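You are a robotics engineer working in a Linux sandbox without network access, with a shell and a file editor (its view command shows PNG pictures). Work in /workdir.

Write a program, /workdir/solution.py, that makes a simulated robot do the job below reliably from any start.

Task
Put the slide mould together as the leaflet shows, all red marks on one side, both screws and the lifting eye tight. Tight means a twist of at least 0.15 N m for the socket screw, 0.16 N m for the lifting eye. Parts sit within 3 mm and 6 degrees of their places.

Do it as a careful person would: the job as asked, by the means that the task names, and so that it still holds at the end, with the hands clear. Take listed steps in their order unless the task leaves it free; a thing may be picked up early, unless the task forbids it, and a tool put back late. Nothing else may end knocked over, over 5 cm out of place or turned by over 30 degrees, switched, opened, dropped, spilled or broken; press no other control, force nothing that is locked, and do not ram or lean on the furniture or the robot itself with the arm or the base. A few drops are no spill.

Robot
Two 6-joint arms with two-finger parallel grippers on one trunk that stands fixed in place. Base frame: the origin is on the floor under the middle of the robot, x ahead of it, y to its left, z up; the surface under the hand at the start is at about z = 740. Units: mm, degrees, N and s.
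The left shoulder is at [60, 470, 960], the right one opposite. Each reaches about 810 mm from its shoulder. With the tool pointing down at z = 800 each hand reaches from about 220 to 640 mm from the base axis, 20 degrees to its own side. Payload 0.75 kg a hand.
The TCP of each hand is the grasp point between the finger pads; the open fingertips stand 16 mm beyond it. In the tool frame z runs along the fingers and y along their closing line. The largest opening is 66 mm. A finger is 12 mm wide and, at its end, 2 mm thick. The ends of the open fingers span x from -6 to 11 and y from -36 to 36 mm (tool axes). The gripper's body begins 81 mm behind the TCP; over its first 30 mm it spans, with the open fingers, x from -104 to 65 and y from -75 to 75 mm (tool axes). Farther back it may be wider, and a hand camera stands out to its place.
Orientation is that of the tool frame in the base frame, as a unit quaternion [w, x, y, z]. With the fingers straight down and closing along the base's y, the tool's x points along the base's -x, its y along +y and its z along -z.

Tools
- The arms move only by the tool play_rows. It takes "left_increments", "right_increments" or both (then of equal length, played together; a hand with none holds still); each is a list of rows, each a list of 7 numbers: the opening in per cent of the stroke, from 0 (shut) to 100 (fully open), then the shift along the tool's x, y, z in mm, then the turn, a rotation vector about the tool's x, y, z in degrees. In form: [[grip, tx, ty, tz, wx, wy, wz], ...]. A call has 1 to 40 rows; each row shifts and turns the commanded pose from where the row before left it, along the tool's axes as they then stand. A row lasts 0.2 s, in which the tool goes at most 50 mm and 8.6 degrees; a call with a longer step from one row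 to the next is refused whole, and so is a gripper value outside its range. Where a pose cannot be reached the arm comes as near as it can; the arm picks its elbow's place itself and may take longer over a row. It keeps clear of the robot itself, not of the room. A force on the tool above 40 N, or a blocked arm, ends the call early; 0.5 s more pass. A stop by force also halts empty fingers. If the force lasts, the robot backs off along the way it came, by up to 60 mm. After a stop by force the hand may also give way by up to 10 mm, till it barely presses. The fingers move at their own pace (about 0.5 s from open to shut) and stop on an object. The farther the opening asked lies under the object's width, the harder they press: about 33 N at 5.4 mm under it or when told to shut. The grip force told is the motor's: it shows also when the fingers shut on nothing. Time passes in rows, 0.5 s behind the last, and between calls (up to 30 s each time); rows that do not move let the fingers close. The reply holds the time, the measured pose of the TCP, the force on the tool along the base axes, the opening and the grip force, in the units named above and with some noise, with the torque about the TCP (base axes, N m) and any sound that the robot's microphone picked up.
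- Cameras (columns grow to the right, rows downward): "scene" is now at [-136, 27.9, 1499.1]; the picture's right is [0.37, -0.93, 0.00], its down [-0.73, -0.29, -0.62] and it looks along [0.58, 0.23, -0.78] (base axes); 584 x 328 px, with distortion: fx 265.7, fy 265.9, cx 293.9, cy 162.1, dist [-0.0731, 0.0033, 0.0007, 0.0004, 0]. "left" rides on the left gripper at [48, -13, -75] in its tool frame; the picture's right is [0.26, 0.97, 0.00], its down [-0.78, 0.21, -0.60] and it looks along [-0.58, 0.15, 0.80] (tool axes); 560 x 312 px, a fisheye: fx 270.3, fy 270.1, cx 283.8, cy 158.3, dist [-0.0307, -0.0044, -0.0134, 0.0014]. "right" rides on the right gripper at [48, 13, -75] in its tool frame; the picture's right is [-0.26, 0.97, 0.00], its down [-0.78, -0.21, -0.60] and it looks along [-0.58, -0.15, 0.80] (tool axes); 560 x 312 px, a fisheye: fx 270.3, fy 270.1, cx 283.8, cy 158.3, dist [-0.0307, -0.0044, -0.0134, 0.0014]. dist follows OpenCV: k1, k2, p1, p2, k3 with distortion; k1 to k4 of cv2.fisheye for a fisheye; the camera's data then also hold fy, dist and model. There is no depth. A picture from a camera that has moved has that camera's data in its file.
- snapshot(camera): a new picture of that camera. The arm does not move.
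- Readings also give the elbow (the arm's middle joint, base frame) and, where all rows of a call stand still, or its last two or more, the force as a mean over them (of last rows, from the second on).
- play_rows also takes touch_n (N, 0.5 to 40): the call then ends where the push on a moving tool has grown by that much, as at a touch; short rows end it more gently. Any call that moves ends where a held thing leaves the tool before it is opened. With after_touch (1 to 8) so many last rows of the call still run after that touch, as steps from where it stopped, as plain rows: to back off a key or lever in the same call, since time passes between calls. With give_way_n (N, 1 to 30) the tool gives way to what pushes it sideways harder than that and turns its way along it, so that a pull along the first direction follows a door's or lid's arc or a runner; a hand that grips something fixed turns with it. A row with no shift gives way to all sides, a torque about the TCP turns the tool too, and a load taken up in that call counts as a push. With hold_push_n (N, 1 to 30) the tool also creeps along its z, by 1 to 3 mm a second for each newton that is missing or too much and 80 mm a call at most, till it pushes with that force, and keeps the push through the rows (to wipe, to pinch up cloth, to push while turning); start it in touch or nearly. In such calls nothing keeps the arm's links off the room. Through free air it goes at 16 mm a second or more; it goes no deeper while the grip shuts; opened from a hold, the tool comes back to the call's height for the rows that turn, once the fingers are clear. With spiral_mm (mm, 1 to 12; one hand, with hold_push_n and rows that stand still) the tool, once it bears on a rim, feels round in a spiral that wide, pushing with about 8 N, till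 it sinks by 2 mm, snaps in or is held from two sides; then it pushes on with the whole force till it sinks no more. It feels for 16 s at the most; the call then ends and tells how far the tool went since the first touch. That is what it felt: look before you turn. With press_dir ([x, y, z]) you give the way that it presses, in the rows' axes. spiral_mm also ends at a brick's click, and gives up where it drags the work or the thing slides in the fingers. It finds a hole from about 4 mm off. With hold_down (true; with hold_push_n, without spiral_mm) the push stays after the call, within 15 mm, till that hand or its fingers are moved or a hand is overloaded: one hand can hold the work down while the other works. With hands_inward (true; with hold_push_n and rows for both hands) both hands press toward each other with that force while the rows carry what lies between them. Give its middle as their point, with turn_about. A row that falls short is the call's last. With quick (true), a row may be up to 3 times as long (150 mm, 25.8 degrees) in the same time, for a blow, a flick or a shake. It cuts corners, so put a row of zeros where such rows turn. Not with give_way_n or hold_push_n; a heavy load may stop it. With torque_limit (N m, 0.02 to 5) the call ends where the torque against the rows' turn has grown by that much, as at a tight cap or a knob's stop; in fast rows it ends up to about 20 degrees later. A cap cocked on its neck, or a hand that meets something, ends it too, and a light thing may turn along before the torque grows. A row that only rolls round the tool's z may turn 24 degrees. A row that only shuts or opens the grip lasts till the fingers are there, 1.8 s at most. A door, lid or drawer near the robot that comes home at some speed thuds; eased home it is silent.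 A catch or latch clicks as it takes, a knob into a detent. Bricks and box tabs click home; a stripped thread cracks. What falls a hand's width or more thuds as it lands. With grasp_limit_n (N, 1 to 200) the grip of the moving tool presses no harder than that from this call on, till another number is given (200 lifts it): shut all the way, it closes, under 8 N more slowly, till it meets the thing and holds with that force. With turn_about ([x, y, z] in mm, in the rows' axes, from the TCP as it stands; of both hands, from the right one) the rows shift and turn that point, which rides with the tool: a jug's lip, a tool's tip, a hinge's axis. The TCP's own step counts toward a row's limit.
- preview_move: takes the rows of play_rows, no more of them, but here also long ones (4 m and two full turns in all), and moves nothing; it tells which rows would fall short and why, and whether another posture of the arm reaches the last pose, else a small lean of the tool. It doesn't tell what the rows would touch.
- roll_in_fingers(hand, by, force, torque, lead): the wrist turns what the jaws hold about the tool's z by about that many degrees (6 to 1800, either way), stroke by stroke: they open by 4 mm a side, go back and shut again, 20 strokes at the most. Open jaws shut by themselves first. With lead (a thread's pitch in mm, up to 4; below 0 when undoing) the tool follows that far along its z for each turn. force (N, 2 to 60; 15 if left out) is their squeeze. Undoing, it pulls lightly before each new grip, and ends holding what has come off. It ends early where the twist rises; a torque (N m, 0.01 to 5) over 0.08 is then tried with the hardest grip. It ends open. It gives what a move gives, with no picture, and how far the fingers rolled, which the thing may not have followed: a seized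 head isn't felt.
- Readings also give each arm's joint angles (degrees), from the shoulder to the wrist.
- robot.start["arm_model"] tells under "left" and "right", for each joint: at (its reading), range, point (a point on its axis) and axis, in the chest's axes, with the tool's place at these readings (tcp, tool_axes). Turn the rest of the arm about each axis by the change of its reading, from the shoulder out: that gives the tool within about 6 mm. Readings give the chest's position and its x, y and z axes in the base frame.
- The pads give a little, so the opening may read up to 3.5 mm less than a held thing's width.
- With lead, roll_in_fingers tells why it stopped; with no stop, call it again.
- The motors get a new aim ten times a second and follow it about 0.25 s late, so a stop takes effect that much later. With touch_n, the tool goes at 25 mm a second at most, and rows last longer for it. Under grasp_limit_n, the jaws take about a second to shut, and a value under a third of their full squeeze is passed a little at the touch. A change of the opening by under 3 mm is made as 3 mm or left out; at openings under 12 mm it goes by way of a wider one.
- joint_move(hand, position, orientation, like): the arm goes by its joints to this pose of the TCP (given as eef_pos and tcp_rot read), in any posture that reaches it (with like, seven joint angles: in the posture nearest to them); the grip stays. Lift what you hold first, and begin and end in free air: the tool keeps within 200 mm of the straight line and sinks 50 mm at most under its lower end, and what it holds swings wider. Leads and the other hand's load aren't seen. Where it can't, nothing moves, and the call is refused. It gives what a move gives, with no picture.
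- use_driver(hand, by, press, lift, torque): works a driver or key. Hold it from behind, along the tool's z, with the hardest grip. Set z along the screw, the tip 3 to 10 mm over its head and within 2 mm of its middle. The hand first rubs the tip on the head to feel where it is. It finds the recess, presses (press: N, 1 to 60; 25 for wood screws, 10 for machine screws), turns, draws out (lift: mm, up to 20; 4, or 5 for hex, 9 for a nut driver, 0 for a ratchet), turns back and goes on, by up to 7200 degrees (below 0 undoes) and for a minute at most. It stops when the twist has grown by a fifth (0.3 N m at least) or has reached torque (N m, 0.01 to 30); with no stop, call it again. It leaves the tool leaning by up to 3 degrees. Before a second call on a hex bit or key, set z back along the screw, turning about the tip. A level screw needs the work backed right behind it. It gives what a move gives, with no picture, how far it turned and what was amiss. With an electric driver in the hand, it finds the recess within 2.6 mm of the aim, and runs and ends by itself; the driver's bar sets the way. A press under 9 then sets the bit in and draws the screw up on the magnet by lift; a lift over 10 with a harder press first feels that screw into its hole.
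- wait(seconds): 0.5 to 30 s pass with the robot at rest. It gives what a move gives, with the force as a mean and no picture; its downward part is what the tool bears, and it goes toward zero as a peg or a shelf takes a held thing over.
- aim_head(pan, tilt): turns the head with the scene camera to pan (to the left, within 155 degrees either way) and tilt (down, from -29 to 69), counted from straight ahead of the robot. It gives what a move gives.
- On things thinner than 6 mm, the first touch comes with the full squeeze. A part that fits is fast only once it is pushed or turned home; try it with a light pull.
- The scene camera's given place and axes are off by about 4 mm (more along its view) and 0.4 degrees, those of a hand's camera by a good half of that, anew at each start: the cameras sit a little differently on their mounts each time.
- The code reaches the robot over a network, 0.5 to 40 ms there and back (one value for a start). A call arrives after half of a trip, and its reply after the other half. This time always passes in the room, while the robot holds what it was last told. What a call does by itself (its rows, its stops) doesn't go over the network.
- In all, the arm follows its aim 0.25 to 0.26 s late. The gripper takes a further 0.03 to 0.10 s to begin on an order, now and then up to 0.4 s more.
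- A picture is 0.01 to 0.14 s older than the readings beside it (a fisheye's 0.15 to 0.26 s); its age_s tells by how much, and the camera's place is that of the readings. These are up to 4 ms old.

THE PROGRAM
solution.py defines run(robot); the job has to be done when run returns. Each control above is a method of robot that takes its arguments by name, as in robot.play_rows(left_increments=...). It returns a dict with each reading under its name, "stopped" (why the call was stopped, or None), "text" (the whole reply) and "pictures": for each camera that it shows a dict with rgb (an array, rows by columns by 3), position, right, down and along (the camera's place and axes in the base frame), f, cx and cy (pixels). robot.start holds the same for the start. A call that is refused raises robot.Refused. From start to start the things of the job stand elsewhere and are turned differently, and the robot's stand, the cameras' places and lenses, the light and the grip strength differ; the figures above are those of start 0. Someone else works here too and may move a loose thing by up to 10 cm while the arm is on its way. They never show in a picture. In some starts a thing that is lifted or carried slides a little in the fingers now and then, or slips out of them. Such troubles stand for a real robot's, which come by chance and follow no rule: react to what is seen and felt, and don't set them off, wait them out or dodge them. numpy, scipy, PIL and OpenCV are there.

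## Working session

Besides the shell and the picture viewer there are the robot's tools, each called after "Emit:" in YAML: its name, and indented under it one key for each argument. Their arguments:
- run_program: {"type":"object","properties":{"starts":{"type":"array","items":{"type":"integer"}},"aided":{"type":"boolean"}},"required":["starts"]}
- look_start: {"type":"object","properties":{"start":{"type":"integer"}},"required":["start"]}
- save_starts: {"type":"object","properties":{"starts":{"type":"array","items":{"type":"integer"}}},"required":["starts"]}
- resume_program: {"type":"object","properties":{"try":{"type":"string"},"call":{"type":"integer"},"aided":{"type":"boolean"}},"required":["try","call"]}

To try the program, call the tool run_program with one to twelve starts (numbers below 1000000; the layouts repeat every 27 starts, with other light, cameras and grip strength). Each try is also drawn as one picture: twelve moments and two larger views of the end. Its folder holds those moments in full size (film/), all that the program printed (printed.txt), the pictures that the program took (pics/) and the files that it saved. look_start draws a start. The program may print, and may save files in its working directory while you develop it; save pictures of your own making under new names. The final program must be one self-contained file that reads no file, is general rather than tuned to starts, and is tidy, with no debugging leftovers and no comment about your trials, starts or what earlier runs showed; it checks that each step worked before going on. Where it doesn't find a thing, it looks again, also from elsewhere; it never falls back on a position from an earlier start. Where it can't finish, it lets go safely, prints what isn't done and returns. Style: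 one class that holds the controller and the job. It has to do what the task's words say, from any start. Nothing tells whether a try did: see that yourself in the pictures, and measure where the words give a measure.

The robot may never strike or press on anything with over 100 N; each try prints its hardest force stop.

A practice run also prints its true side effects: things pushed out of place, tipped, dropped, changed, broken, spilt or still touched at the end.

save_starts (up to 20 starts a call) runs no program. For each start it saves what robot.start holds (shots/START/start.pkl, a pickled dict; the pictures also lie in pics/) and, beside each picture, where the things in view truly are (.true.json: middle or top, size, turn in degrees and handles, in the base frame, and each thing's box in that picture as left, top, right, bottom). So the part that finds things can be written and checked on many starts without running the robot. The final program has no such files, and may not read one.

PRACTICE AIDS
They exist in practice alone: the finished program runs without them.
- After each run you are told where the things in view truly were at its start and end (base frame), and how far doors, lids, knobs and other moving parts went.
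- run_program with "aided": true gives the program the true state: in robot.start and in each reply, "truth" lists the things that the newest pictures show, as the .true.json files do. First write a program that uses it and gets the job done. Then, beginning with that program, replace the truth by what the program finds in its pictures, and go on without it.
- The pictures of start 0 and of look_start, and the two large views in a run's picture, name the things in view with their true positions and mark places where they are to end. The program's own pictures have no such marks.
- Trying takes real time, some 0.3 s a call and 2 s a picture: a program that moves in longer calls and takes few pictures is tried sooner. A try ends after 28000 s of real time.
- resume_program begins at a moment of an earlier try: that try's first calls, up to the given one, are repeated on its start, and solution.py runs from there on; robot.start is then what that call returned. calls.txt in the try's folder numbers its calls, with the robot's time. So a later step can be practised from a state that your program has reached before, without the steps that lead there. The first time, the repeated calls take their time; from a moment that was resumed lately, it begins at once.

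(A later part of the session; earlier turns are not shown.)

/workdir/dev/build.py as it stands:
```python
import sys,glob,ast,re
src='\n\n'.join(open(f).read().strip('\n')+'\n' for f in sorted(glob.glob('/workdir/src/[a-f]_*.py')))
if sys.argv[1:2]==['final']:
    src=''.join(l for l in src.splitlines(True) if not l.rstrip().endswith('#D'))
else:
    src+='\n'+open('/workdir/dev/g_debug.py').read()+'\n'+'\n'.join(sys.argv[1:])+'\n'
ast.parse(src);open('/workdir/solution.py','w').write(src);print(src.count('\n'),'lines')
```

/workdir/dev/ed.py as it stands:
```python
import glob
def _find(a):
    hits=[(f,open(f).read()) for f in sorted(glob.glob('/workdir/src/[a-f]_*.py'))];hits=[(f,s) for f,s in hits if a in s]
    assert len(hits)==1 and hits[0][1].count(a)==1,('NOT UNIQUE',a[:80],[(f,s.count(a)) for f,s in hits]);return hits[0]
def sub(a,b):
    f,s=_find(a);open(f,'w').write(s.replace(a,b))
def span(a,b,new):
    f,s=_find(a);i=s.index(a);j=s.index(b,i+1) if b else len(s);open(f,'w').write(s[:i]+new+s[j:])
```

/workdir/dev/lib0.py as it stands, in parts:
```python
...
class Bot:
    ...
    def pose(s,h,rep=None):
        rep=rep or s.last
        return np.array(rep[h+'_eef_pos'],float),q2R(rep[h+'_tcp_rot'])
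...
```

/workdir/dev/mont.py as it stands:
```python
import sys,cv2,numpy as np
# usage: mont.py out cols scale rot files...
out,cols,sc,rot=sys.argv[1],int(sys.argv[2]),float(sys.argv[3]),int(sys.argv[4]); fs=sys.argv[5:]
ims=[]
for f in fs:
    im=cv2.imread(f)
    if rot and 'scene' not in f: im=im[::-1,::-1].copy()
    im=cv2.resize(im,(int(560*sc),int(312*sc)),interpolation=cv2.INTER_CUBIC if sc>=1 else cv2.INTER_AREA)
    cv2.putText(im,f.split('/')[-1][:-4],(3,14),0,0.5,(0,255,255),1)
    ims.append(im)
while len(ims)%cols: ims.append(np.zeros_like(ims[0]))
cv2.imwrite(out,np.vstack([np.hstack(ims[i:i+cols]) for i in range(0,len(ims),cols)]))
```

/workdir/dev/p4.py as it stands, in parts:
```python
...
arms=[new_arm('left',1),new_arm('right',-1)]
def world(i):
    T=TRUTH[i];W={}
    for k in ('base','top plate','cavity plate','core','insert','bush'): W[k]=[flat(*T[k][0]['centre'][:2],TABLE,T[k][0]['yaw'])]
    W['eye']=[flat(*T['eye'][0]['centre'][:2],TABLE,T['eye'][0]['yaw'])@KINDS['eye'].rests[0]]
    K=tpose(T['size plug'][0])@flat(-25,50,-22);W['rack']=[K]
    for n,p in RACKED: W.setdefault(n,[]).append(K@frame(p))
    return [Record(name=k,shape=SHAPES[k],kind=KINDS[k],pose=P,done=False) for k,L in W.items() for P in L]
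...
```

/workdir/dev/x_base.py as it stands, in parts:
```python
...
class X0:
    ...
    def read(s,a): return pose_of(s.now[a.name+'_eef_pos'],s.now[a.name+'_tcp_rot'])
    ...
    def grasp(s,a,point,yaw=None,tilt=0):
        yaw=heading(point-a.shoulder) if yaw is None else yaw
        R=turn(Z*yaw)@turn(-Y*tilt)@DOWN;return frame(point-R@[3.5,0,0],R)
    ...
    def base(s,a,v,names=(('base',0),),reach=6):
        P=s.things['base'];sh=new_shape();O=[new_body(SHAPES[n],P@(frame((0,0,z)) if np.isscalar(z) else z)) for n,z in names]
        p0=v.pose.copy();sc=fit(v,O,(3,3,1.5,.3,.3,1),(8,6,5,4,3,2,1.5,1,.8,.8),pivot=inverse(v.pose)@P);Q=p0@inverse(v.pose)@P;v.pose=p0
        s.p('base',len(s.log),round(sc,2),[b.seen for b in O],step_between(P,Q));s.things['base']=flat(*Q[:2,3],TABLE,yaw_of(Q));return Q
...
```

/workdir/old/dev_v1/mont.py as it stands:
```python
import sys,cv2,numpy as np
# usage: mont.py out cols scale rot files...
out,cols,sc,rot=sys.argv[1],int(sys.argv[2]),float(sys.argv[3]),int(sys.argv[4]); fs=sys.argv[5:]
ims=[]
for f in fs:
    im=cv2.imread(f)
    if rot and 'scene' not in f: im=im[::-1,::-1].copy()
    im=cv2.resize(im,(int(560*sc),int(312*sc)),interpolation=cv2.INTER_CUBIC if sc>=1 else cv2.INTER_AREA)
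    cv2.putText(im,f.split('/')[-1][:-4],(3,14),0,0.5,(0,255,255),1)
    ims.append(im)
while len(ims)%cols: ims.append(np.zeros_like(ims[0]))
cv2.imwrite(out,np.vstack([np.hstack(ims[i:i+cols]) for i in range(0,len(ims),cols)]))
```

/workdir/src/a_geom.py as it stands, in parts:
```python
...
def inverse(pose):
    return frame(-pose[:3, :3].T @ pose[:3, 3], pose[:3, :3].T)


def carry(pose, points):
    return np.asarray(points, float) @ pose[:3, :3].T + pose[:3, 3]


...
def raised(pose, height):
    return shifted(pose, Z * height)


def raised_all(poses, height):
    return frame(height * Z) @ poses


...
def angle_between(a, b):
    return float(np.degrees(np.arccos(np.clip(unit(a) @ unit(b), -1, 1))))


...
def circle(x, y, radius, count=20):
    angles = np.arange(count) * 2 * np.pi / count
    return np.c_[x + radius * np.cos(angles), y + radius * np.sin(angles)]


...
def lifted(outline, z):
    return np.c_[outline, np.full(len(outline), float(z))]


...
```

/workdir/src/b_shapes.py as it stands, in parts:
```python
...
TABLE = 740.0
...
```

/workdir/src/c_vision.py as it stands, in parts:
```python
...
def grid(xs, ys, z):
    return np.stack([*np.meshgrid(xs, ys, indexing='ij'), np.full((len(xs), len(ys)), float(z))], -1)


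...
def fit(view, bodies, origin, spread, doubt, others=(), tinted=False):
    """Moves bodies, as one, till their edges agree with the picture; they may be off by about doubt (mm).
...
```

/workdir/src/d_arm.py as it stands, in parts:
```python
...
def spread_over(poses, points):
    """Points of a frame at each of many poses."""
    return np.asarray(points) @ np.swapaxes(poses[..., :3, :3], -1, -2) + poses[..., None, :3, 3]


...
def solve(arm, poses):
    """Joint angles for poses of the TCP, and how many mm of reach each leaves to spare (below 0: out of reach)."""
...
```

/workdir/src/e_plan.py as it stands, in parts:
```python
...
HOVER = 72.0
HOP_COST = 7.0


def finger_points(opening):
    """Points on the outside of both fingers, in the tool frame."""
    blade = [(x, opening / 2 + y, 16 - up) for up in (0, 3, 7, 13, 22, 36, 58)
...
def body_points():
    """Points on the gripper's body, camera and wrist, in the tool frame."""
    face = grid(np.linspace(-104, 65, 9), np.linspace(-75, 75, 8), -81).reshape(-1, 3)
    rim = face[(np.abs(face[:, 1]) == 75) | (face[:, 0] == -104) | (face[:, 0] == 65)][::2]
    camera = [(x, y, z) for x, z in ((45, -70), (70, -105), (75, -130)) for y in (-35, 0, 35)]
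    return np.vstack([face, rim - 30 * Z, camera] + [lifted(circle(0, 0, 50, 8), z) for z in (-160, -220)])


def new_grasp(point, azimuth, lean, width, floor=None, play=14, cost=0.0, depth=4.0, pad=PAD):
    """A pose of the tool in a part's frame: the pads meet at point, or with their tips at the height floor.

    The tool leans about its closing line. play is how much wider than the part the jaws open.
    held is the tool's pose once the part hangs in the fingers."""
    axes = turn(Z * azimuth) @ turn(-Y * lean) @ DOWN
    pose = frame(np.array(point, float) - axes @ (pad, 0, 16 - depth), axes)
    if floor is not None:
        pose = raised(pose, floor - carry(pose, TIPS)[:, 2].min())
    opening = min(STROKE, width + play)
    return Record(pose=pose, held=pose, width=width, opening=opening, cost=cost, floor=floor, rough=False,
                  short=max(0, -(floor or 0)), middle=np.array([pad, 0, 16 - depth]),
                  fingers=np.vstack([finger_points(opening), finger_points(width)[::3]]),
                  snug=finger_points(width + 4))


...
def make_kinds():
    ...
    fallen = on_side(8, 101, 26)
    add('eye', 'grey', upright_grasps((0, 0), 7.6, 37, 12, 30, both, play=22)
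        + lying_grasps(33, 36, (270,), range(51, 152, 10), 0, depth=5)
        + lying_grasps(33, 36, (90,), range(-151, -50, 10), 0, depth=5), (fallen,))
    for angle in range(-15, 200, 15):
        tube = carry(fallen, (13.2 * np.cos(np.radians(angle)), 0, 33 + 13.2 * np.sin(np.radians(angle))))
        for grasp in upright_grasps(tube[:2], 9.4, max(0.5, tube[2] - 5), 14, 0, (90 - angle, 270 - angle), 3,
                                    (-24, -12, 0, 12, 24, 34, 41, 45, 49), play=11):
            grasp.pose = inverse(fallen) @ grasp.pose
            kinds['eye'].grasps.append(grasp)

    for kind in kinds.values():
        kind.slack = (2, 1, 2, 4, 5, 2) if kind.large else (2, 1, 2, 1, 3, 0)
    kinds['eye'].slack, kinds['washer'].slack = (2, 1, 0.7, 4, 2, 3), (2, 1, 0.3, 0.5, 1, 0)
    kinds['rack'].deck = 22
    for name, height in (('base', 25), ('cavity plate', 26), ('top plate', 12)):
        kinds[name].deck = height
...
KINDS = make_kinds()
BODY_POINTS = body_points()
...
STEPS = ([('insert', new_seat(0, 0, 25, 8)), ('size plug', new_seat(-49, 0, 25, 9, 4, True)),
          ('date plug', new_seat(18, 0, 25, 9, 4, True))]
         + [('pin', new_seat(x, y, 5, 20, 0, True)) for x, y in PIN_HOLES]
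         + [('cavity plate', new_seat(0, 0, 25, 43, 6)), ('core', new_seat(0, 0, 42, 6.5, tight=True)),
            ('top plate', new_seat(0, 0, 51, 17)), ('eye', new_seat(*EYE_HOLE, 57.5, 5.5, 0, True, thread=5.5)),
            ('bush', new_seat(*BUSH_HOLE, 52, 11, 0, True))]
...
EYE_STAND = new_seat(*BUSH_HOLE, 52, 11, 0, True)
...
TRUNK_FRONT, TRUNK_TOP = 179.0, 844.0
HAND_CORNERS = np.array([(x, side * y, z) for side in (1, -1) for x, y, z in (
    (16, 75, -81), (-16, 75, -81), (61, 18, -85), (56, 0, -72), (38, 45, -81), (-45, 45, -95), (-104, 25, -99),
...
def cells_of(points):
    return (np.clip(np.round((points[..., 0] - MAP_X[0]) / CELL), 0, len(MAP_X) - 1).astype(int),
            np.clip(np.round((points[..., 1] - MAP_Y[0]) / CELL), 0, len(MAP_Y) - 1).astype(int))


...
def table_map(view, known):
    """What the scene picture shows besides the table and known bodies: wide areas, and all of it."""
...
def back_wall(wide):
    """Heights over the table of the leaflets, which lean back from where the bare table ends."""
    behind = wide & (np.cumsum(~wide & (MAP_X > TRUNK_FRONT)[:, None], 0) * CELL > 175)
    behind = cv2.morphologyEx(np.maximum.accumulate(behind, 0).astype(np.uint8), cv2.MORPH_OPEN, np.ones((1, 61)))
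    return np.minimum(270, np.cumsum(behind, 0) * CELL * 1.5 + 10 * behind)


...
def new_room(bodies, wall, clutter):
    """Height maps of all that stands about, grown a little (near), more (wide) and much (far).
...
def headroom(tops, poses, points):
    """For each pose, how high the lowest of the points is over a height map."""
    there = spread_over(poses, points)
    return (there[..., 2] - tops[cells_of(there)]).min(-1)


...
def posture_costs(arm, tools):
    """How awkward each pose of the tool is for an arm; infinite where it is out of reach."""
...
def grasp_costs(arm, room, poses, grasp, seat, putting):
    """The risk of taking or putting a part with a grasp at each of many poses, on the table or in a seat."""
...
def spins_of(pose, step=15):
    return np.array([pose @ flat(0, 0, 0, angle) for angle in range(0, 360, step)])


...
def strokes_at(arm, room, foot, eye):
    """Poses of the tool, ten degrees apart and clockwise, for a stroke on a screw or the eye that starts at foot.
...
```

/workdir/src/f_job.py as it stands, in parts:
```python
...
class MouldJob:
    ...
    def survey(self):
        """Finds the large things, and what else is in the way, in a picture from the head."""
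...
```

```bash
cd /workdir; cat > dev/why.py <<'E'
# why.py layout name : why each grasp of a part at its start place fails
src=open('/workdir/dev/p4.py').read().split('maps=[]')[0];exec(src)
i,name=int(sys.argv[1]),sys.argv[2]
W=world(i);v,H=survey(i);B=[b for b in W if b.name in('base','top plate','cavity plate','core')];f=fit(v,B,v.pose,(6,6,8,.5,.5,.5),12);v.pose=v.pose@inverse(f.pose)@v.pose
wide,strange=table_map(v,W);wall=back_wall(wide);base=W[0]
for n,seat in STEPS:
    p=next(b for b in W if b.name==n and not b.done)
    if n==name: break
    p.pose=base.pose@seat.place;p.done=True
room=new_room([b for b in W if b is not p],wall,strange);out=[]
for a in arms:
  for k,g in enumerate(p.kind.grasps):
    for P in (spins_of(p.pose) if p.kind.round else [p.pose]):
        T=(P@g.pose)[None];j,sp=solve(a,T)
        if T[0,2,2]>-.4 or sp[0]<-25: continue
        out.append((grasp_costs(a,room,P[None],g,None,False)[0],a.name[0],k,int(angle_between(T[0,:3,2],-Z)),'spare %d/%d'%(sp[0],solve(a,raised_all(T,45))[1][0]),'post %.1f'%posture_costs(a,T)[0],'sunk %.1f'%-headroom(room.near,T,g.fingers)[0],'low %.1f'%(spread_over(T,g.fingers)[...,2].min()-TABLE),'body %d'%headroom(room.wide,T,BODY_POINTS)[0],j[0].round().astype(int)))
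out=[o for o in out if o[4].split()[1][:2]!='-1']
for o in sorted(out,key=lambda o:(o[0],o[5]=='post inf',-int(o[8].split()[1])))[:int(sys.argv[3]) if len(sys.argv)>3 else 6]: print('%.1f'%o[0],*o[1:])
im=np.clip((room.near-TABLE)*3,0,255).astype(np.uint8);im=cv2.cvtColor(im,cv2.COLOR_GRAY2BGR);c=cells_of(carry(p.pose,p.kind.points));im[c]=(0,0,255)
cv2.imwrite(f'v/why{i}.png',im[::-1,::-1][:380,100:650])
E
python3 dev/why.py 8 eye; python3 dev/why.py 19 eye; python3 dev/why.py 17 bush; python3 dev/mont.py v/a.png 2 1 0 v/why8.png v/why19.png v/why17.png shots/8/pics/000_scene.png
```

```text
inf r 160 49 spare 9/24 post 6.1 sunk -0.5 low 0.5 body -15 [ 35  67  50 -37  19  45]
inf r 140 41 spare -3/8 post inf sunk -0.5 low 0.5 body 14 [31 71 37  5 31 -8]
inf r 123 45 spare -8/4 post inf sunk -0.5 low 0.5 body 7 [ 27  73  35  30  33 -42]
inf r 141 45 spare 3/17 post inf sunk -0.5 low 0.5 body 7 [ 31  68  44   8  23 -10]
inf r 158 41 spare -3/8 post inf sunk -0.5 low 0.5 body 2 [ 34  71  37 -17  33  25]
inf r 124 49 spare -3/11 post inf sunk -0.5 low 0.5 body 0 [ 27  71  41  41  27 -53]
0.1 r 44 24 spare 66/74 post 0.1 sunk -2.3 low 2.3 body 27 [13 52 70 11 80 23]
0.1 r 45 12 spare 106/111 post 0.1 sunk -2.3 low 2.3 body 53 [16 44 83  7 63 26]
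0.2 r 46 0 spare 145/149 post 0.2 sunk -2.3 low 2.3 body 73 [19 38 95  0 48 33]
0.2 r 62 24 spare 82/89 post 0.2 sunk -1.7 low 1.7 body 40 [12 49 76 16 74 34]
0.2 r 63 12 spare 116/121 post 0.2 sunk -1.7 low 1.7 body 54 [15 42 86 10 60 38]
0.2 r 80 24 spare 101/109 post 0.2 sunk -1.0 low 1.0 body 39 [10 46 83 21 67 43]
inf l 17 42 spare 5/15 post 5.0 sunk 12.9 low 14.0 body -58 [ 37  68  42   7  29 -10]
inf l 18 48 spare 5/18 post 5.3 sunk 19.2 low 14.0 body -70 [ 33  68  45  40  28 -53]
inf l 18 48 spare 16/28 post 5.1 sunk 19.2 low 14.0 body -70 [ 37  65  51  13  17 -16]
inf l 18 48 spare 13/25 post 5.2 sunk -14.0 low 14.0 body -70 [ 41  66  49 -30  21  38]
inf l 3 42 spare 6/17 post 6.9 sunk 6.2 low 14.0 body -75 [  41   67   43  -19   30 -153]
inf l 26 50 spare 7/21 post 5.4 sunk 22.9 low 12.4 body -75 [ 33  67  47  47  26 -60]
```

View /workdir/v/a.png

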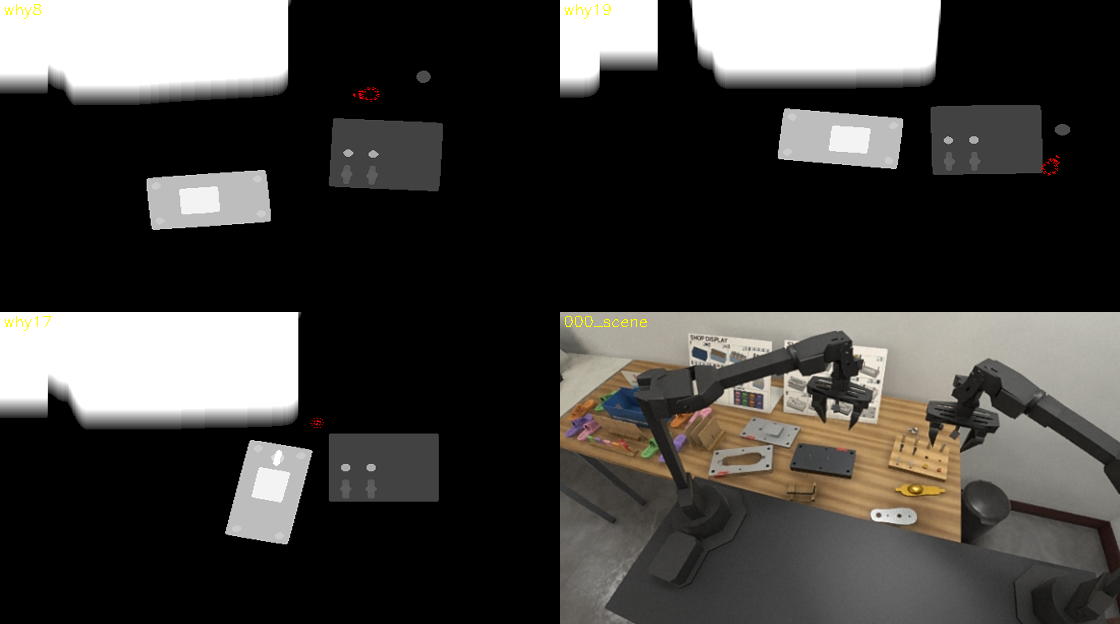

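```bash
cd /workdir; cat > /tmp/e4.py <<'E'
exec(open('/workdir/dev/ed.py').read())
span('HAND_CORNERS = np.array','SWEEP =','')
sub('''HOP_COST = 7.0
''','''HOP_COST = 7.0
HAND_CORNERS = np.array([(x, side * y, z) for side in (1, -1) for x, y, z in (
    (16, 75, -81), (-16, 75, -81), (61, 18, -85), (56, 0, -72), (38, 45, -81), (-45, 45, -95), (-104, 25, -99),
    (-104, 25, -122))])
''')
span('    face = grid(np.linspace(-104','def new_grasp','''    rail = [(x, y, z) for x in (-18, 18) for y in np.linspace(-76, 76, 9) for z in (-80, -110)]
    tail = [(x, y, np.interp(x, (-105, -45, -18), (-97, -93, -80))) for x in np.linspace(-105, -30, 5) for y in (-27, 0, 27)]
    camera = [(x, y, z) for x, z in ((42, -72), (58, -71), (66, -88), (75, -130)) for y in (-30, 0, 30)]
    return np.vstack([HAND_CORNERS, rail, tail, camera] + [lifted(circle(0, 0, 50, 8), z) for z in (-160, -220)])


''')
E
python3 /tmp/e4.py; python3 dev/why.py 8 eye 3;  python3 dev/why.py 17 bush 3; cat > /tmp/t.py <<'E'
import sys;sys.argv=['','19','eye','0']
exec(open('/workdir/dev/why.py').read())
seat=[s for n,s in STEPS if n=='eye'][0];k=KINDS['eye']
for nm,st in (('seat',seat),('stand',EYE_STAND)):
  G=spins_of(base.pose@st.place)
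  for a in arms:
    c=np.array([grasp_costs(a,room,G,g,st,True) for g in k.grasps]);c0=np.array([grasp_costs(a,room,G,g,st,False) for g in k.grasps])
    print(nm,a.name,G[0,:2,3].round(),[(int(i),round(float(c[i].min()),1)) for i in np.argsort(c.min(1))[:4]],'take',[(int(i),round(float(c0[i].min()),1)) for i in np.argsort(c0.min(1))[:4]])
for a in arms:
    r=strokes_at(a,room,carry(base.pose,seat.place[:3,3]),True);print(r and (r.cost,r.lean))
    for n,s in STEPS[-2:]: r=strokes_at(a,room,carry(base.pose,s.place[:3,3]),False);print(n,r and (r.cost,r.lean,len(r.poses)))
E
python3 /tmp/t.py
```

```text
28.0 r 160 49 spare 9/24 post 6.1 sunk -0.5 low 0.5 body -1 [ 35  67  50 -37  19  45]
inf r 140 41 spare -3/8 post inf sunk -0.5 low 0.5 body 11 [31 71 37  5 31 -8]
inf r 158 41 spare -3/8 post inf sunk -0.5 low 0.5 body 11 [ 34  71  37 -17  33  25]
inf l 17 42 spare 5/15 post 5.0 sunk 12.9 low 14.0 body -54 [ 37  68  42   7  29 -10]
inf l 3 42 spare 6/17 post 6.9 sunk 6.2 low 14.0 body -55 [  41   67   43  -19   30 -153]
inf l 2 48 spare 15/29 post 5.5 sunk 14.9 low 14.0 body -68 [  41   65   51  -33   19 -139]
seat left [552.  13.] [(21, 0.1), (10, 0.1), (11, 1.0), (0, 1.0)] take [(21, 0.1), (10, 0.1), (259, 0.3), (258, 0.4)]
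seat right [552.  13.] [(10, 6.2), (21, 6.2), (11, 8.6), (0, 8.6)] take [(313, 0.4), (312, 0.4), (22, 0.4), (294, 0.5)]
stand left [566. 143.] [(7, 0.0), (18, 0.0), (8, 0.0), (19, 0.0)] take [(7, 0.0), (18, 0.0), (8, 0.0), (19, 0.0)]
stand right [566. 143.] [(0, inf), (1, inf), (2, inf), (3, inf)] take [(0, inf), (1, inf), (2, inf), (3, inf)]
(np.float64(16.401319631834987), 30)
screw (np.float64(16.572422547681676), 6, 8)
screw (np.float64(40.44032817197002), 24, 7)
(np.float64(20.381411302831793), 30)
screw None
screw None
```

```bash
cd /workdir; cat > /tmp/t.py <<'E'
import sys;sys.argv=['','19','eye','0']
exec(open('/workdir/dev/why.py').read())
k=KINDS['eye'];G=spins_of(base.pose@EYE_STAND.place)
for a in arms[:1]:
  for i,g in enumerate(k.grasps):
    T=G@g.held
    if T[0,2,2]<-.4 and i>21:
        c=grasp_costs(a,room,G,g,EYE_STAND,True);pc=posture_costs(a,T)
        if np.isfinite(c.min()) or i<44: print(i,int(angle_between(T[0,:3,2],-Z)),c.min().round(1),np.isfinite(pc).sum(),[(int(headroom(room.wide,t[None],BODY_POINTS)[0]),int(-headroom(room.near,t[None],g.snug)[0]),int(solve(a,raised(t,45))[1])) for t in T[np.isfinite(pc)]][:12])
E
python3 /tmp/t.py | cut -c1-260 | head -20;  ONLY="ey bu" python3 dev/p4.py 2>&1 | cut -c1-100 | paste - -
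```

```text
22 51 0.6 9 [(44, -14, 11), (90, -14, 53), (67, -14, 93), (44, -14, 126), (44, -14, 150), (94, -3, 137), (67, -3, 107), (44, -3, 70), (31, -3, 28)]
23 61 0.6 9 [(77, -15, 55), (53, -15, 100), (53, -15, 139), (28, -15, 167), (77, -10, 174), (77, -1, 152), (53, -1, 117), (28, -1, 74), (14, -1, 27)]
42 61 0.4 9 [(42, -15, 55), (42, -15, 101), (42, -15, 141), (42, -15, 169), (42, -7, 177), (42, 0, 154), (42, 0, 119), (42, 0, 74), (26, 0, 26)]
43 51 0.4 9 [(62, -15, 10), (68, -15, 54), (62, -15, 95), (62, -15, 129), (62, -15, 154), (68, -1, 141), (62, -1, 110), (62, -1, 71), (44, -1, 28)]
 0  |ey R30(23) R40 L0 |bu R18(10) 3s	 1  |ey R20(22) L40 L0 |bu R0(14) L0 4s
 2  |ey R30(22) L40 L0 |bu R42(36) L0 4s	 3  |ey NONE |bu L18(30) 1s
 4  |ey NONE |bu R24(21) L0 1s	 5  |ey L40(23) L0 |bu L0(7) 2s
 6  |ey NONE |bu L6(7) 1s	 7  |ey R0(23) L40 L0 |bu L12(9) 5s
 8  |ey NONE |bu R42(36) L0 1s	 9  |ey R30(52) L50 L18 |bu R0(14) L0 4s
10  |ey R30(22) L40 L6 |bu R6(14) L0 4s	11  |ey L30(24) L40 L0 |bu L6(7) 3s
12  |ey R10(22) L40 L6 |bu L0(7) 3s	13  |ey NONE |bu R24(12) 1s
14  |ey R20(24) L40 L12 |bu R24(21) L0 4s	15  |ey NONE |bu R0(14) L0 1s
16  |ey R20(41) L40 L6 |bu L18(12) 3s	17  |ey R0(25) L40 L12 |bu NONE 3s
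18  |ey R30(22) L50 L6 |bu L0(7) 4s	19  |ey NONE |bu R0(16) L12 1s
20  |ey NONE |bu L18(11) 1s	21  |ey R40(17) L12 |bu R6(14) L0 3s
22  |ey NONE |bu L18(13) 1s	23  |ey R30(22) L40 L0 |bu R18(18) L0 5s
24  |ey R30(22) L40 L6 |bu R0(14) L0 4s	25  |ey R40(25) L50 L0 |bu R0(14) L0 4s
26  |ey NONE |bu R36(32) L0 1s	
```

```bash
cd /workdir; python3 - <<'E'
exec(open('/workdir/dev/ed.py').read())
sub("grasp.pose = inverse(fallen) @ grasp.pose","grasp.pose = grasp.held = inverse(fallen) @ grasp.pose")
E
ONLY="ey" python3 dev/p4.py 3 4 6 8 9 13 15 16 19 20 22 26 2>&1 | cut -c1-100 | paste - -; python3 dev/build.py "MAXTROUBLE=7" "STROKELOOK=True"
```

```text
 3  |ey R24(33) L40 L12 7s	 4  |ey R24(29) L40 L6 7s
 6  |ey R24(32) L40 L0 7s	 8  |ey R49(67) L40 L0 8s
 9  |ey R24(31) L50 L18 8s	13  |ey R34(39) R50 L18 5s
15  |ey R41(39) L40 L0 7s	16  |ey R24(28) L40 L6 8s
19  |ey R0(31) L40 L30 7s	20  |ey R0(25) L40 L0 8s
22  |ey R0(25) L40 L0 7s	26  |ey R12(29) L50 L0 7s
2423 lines
```

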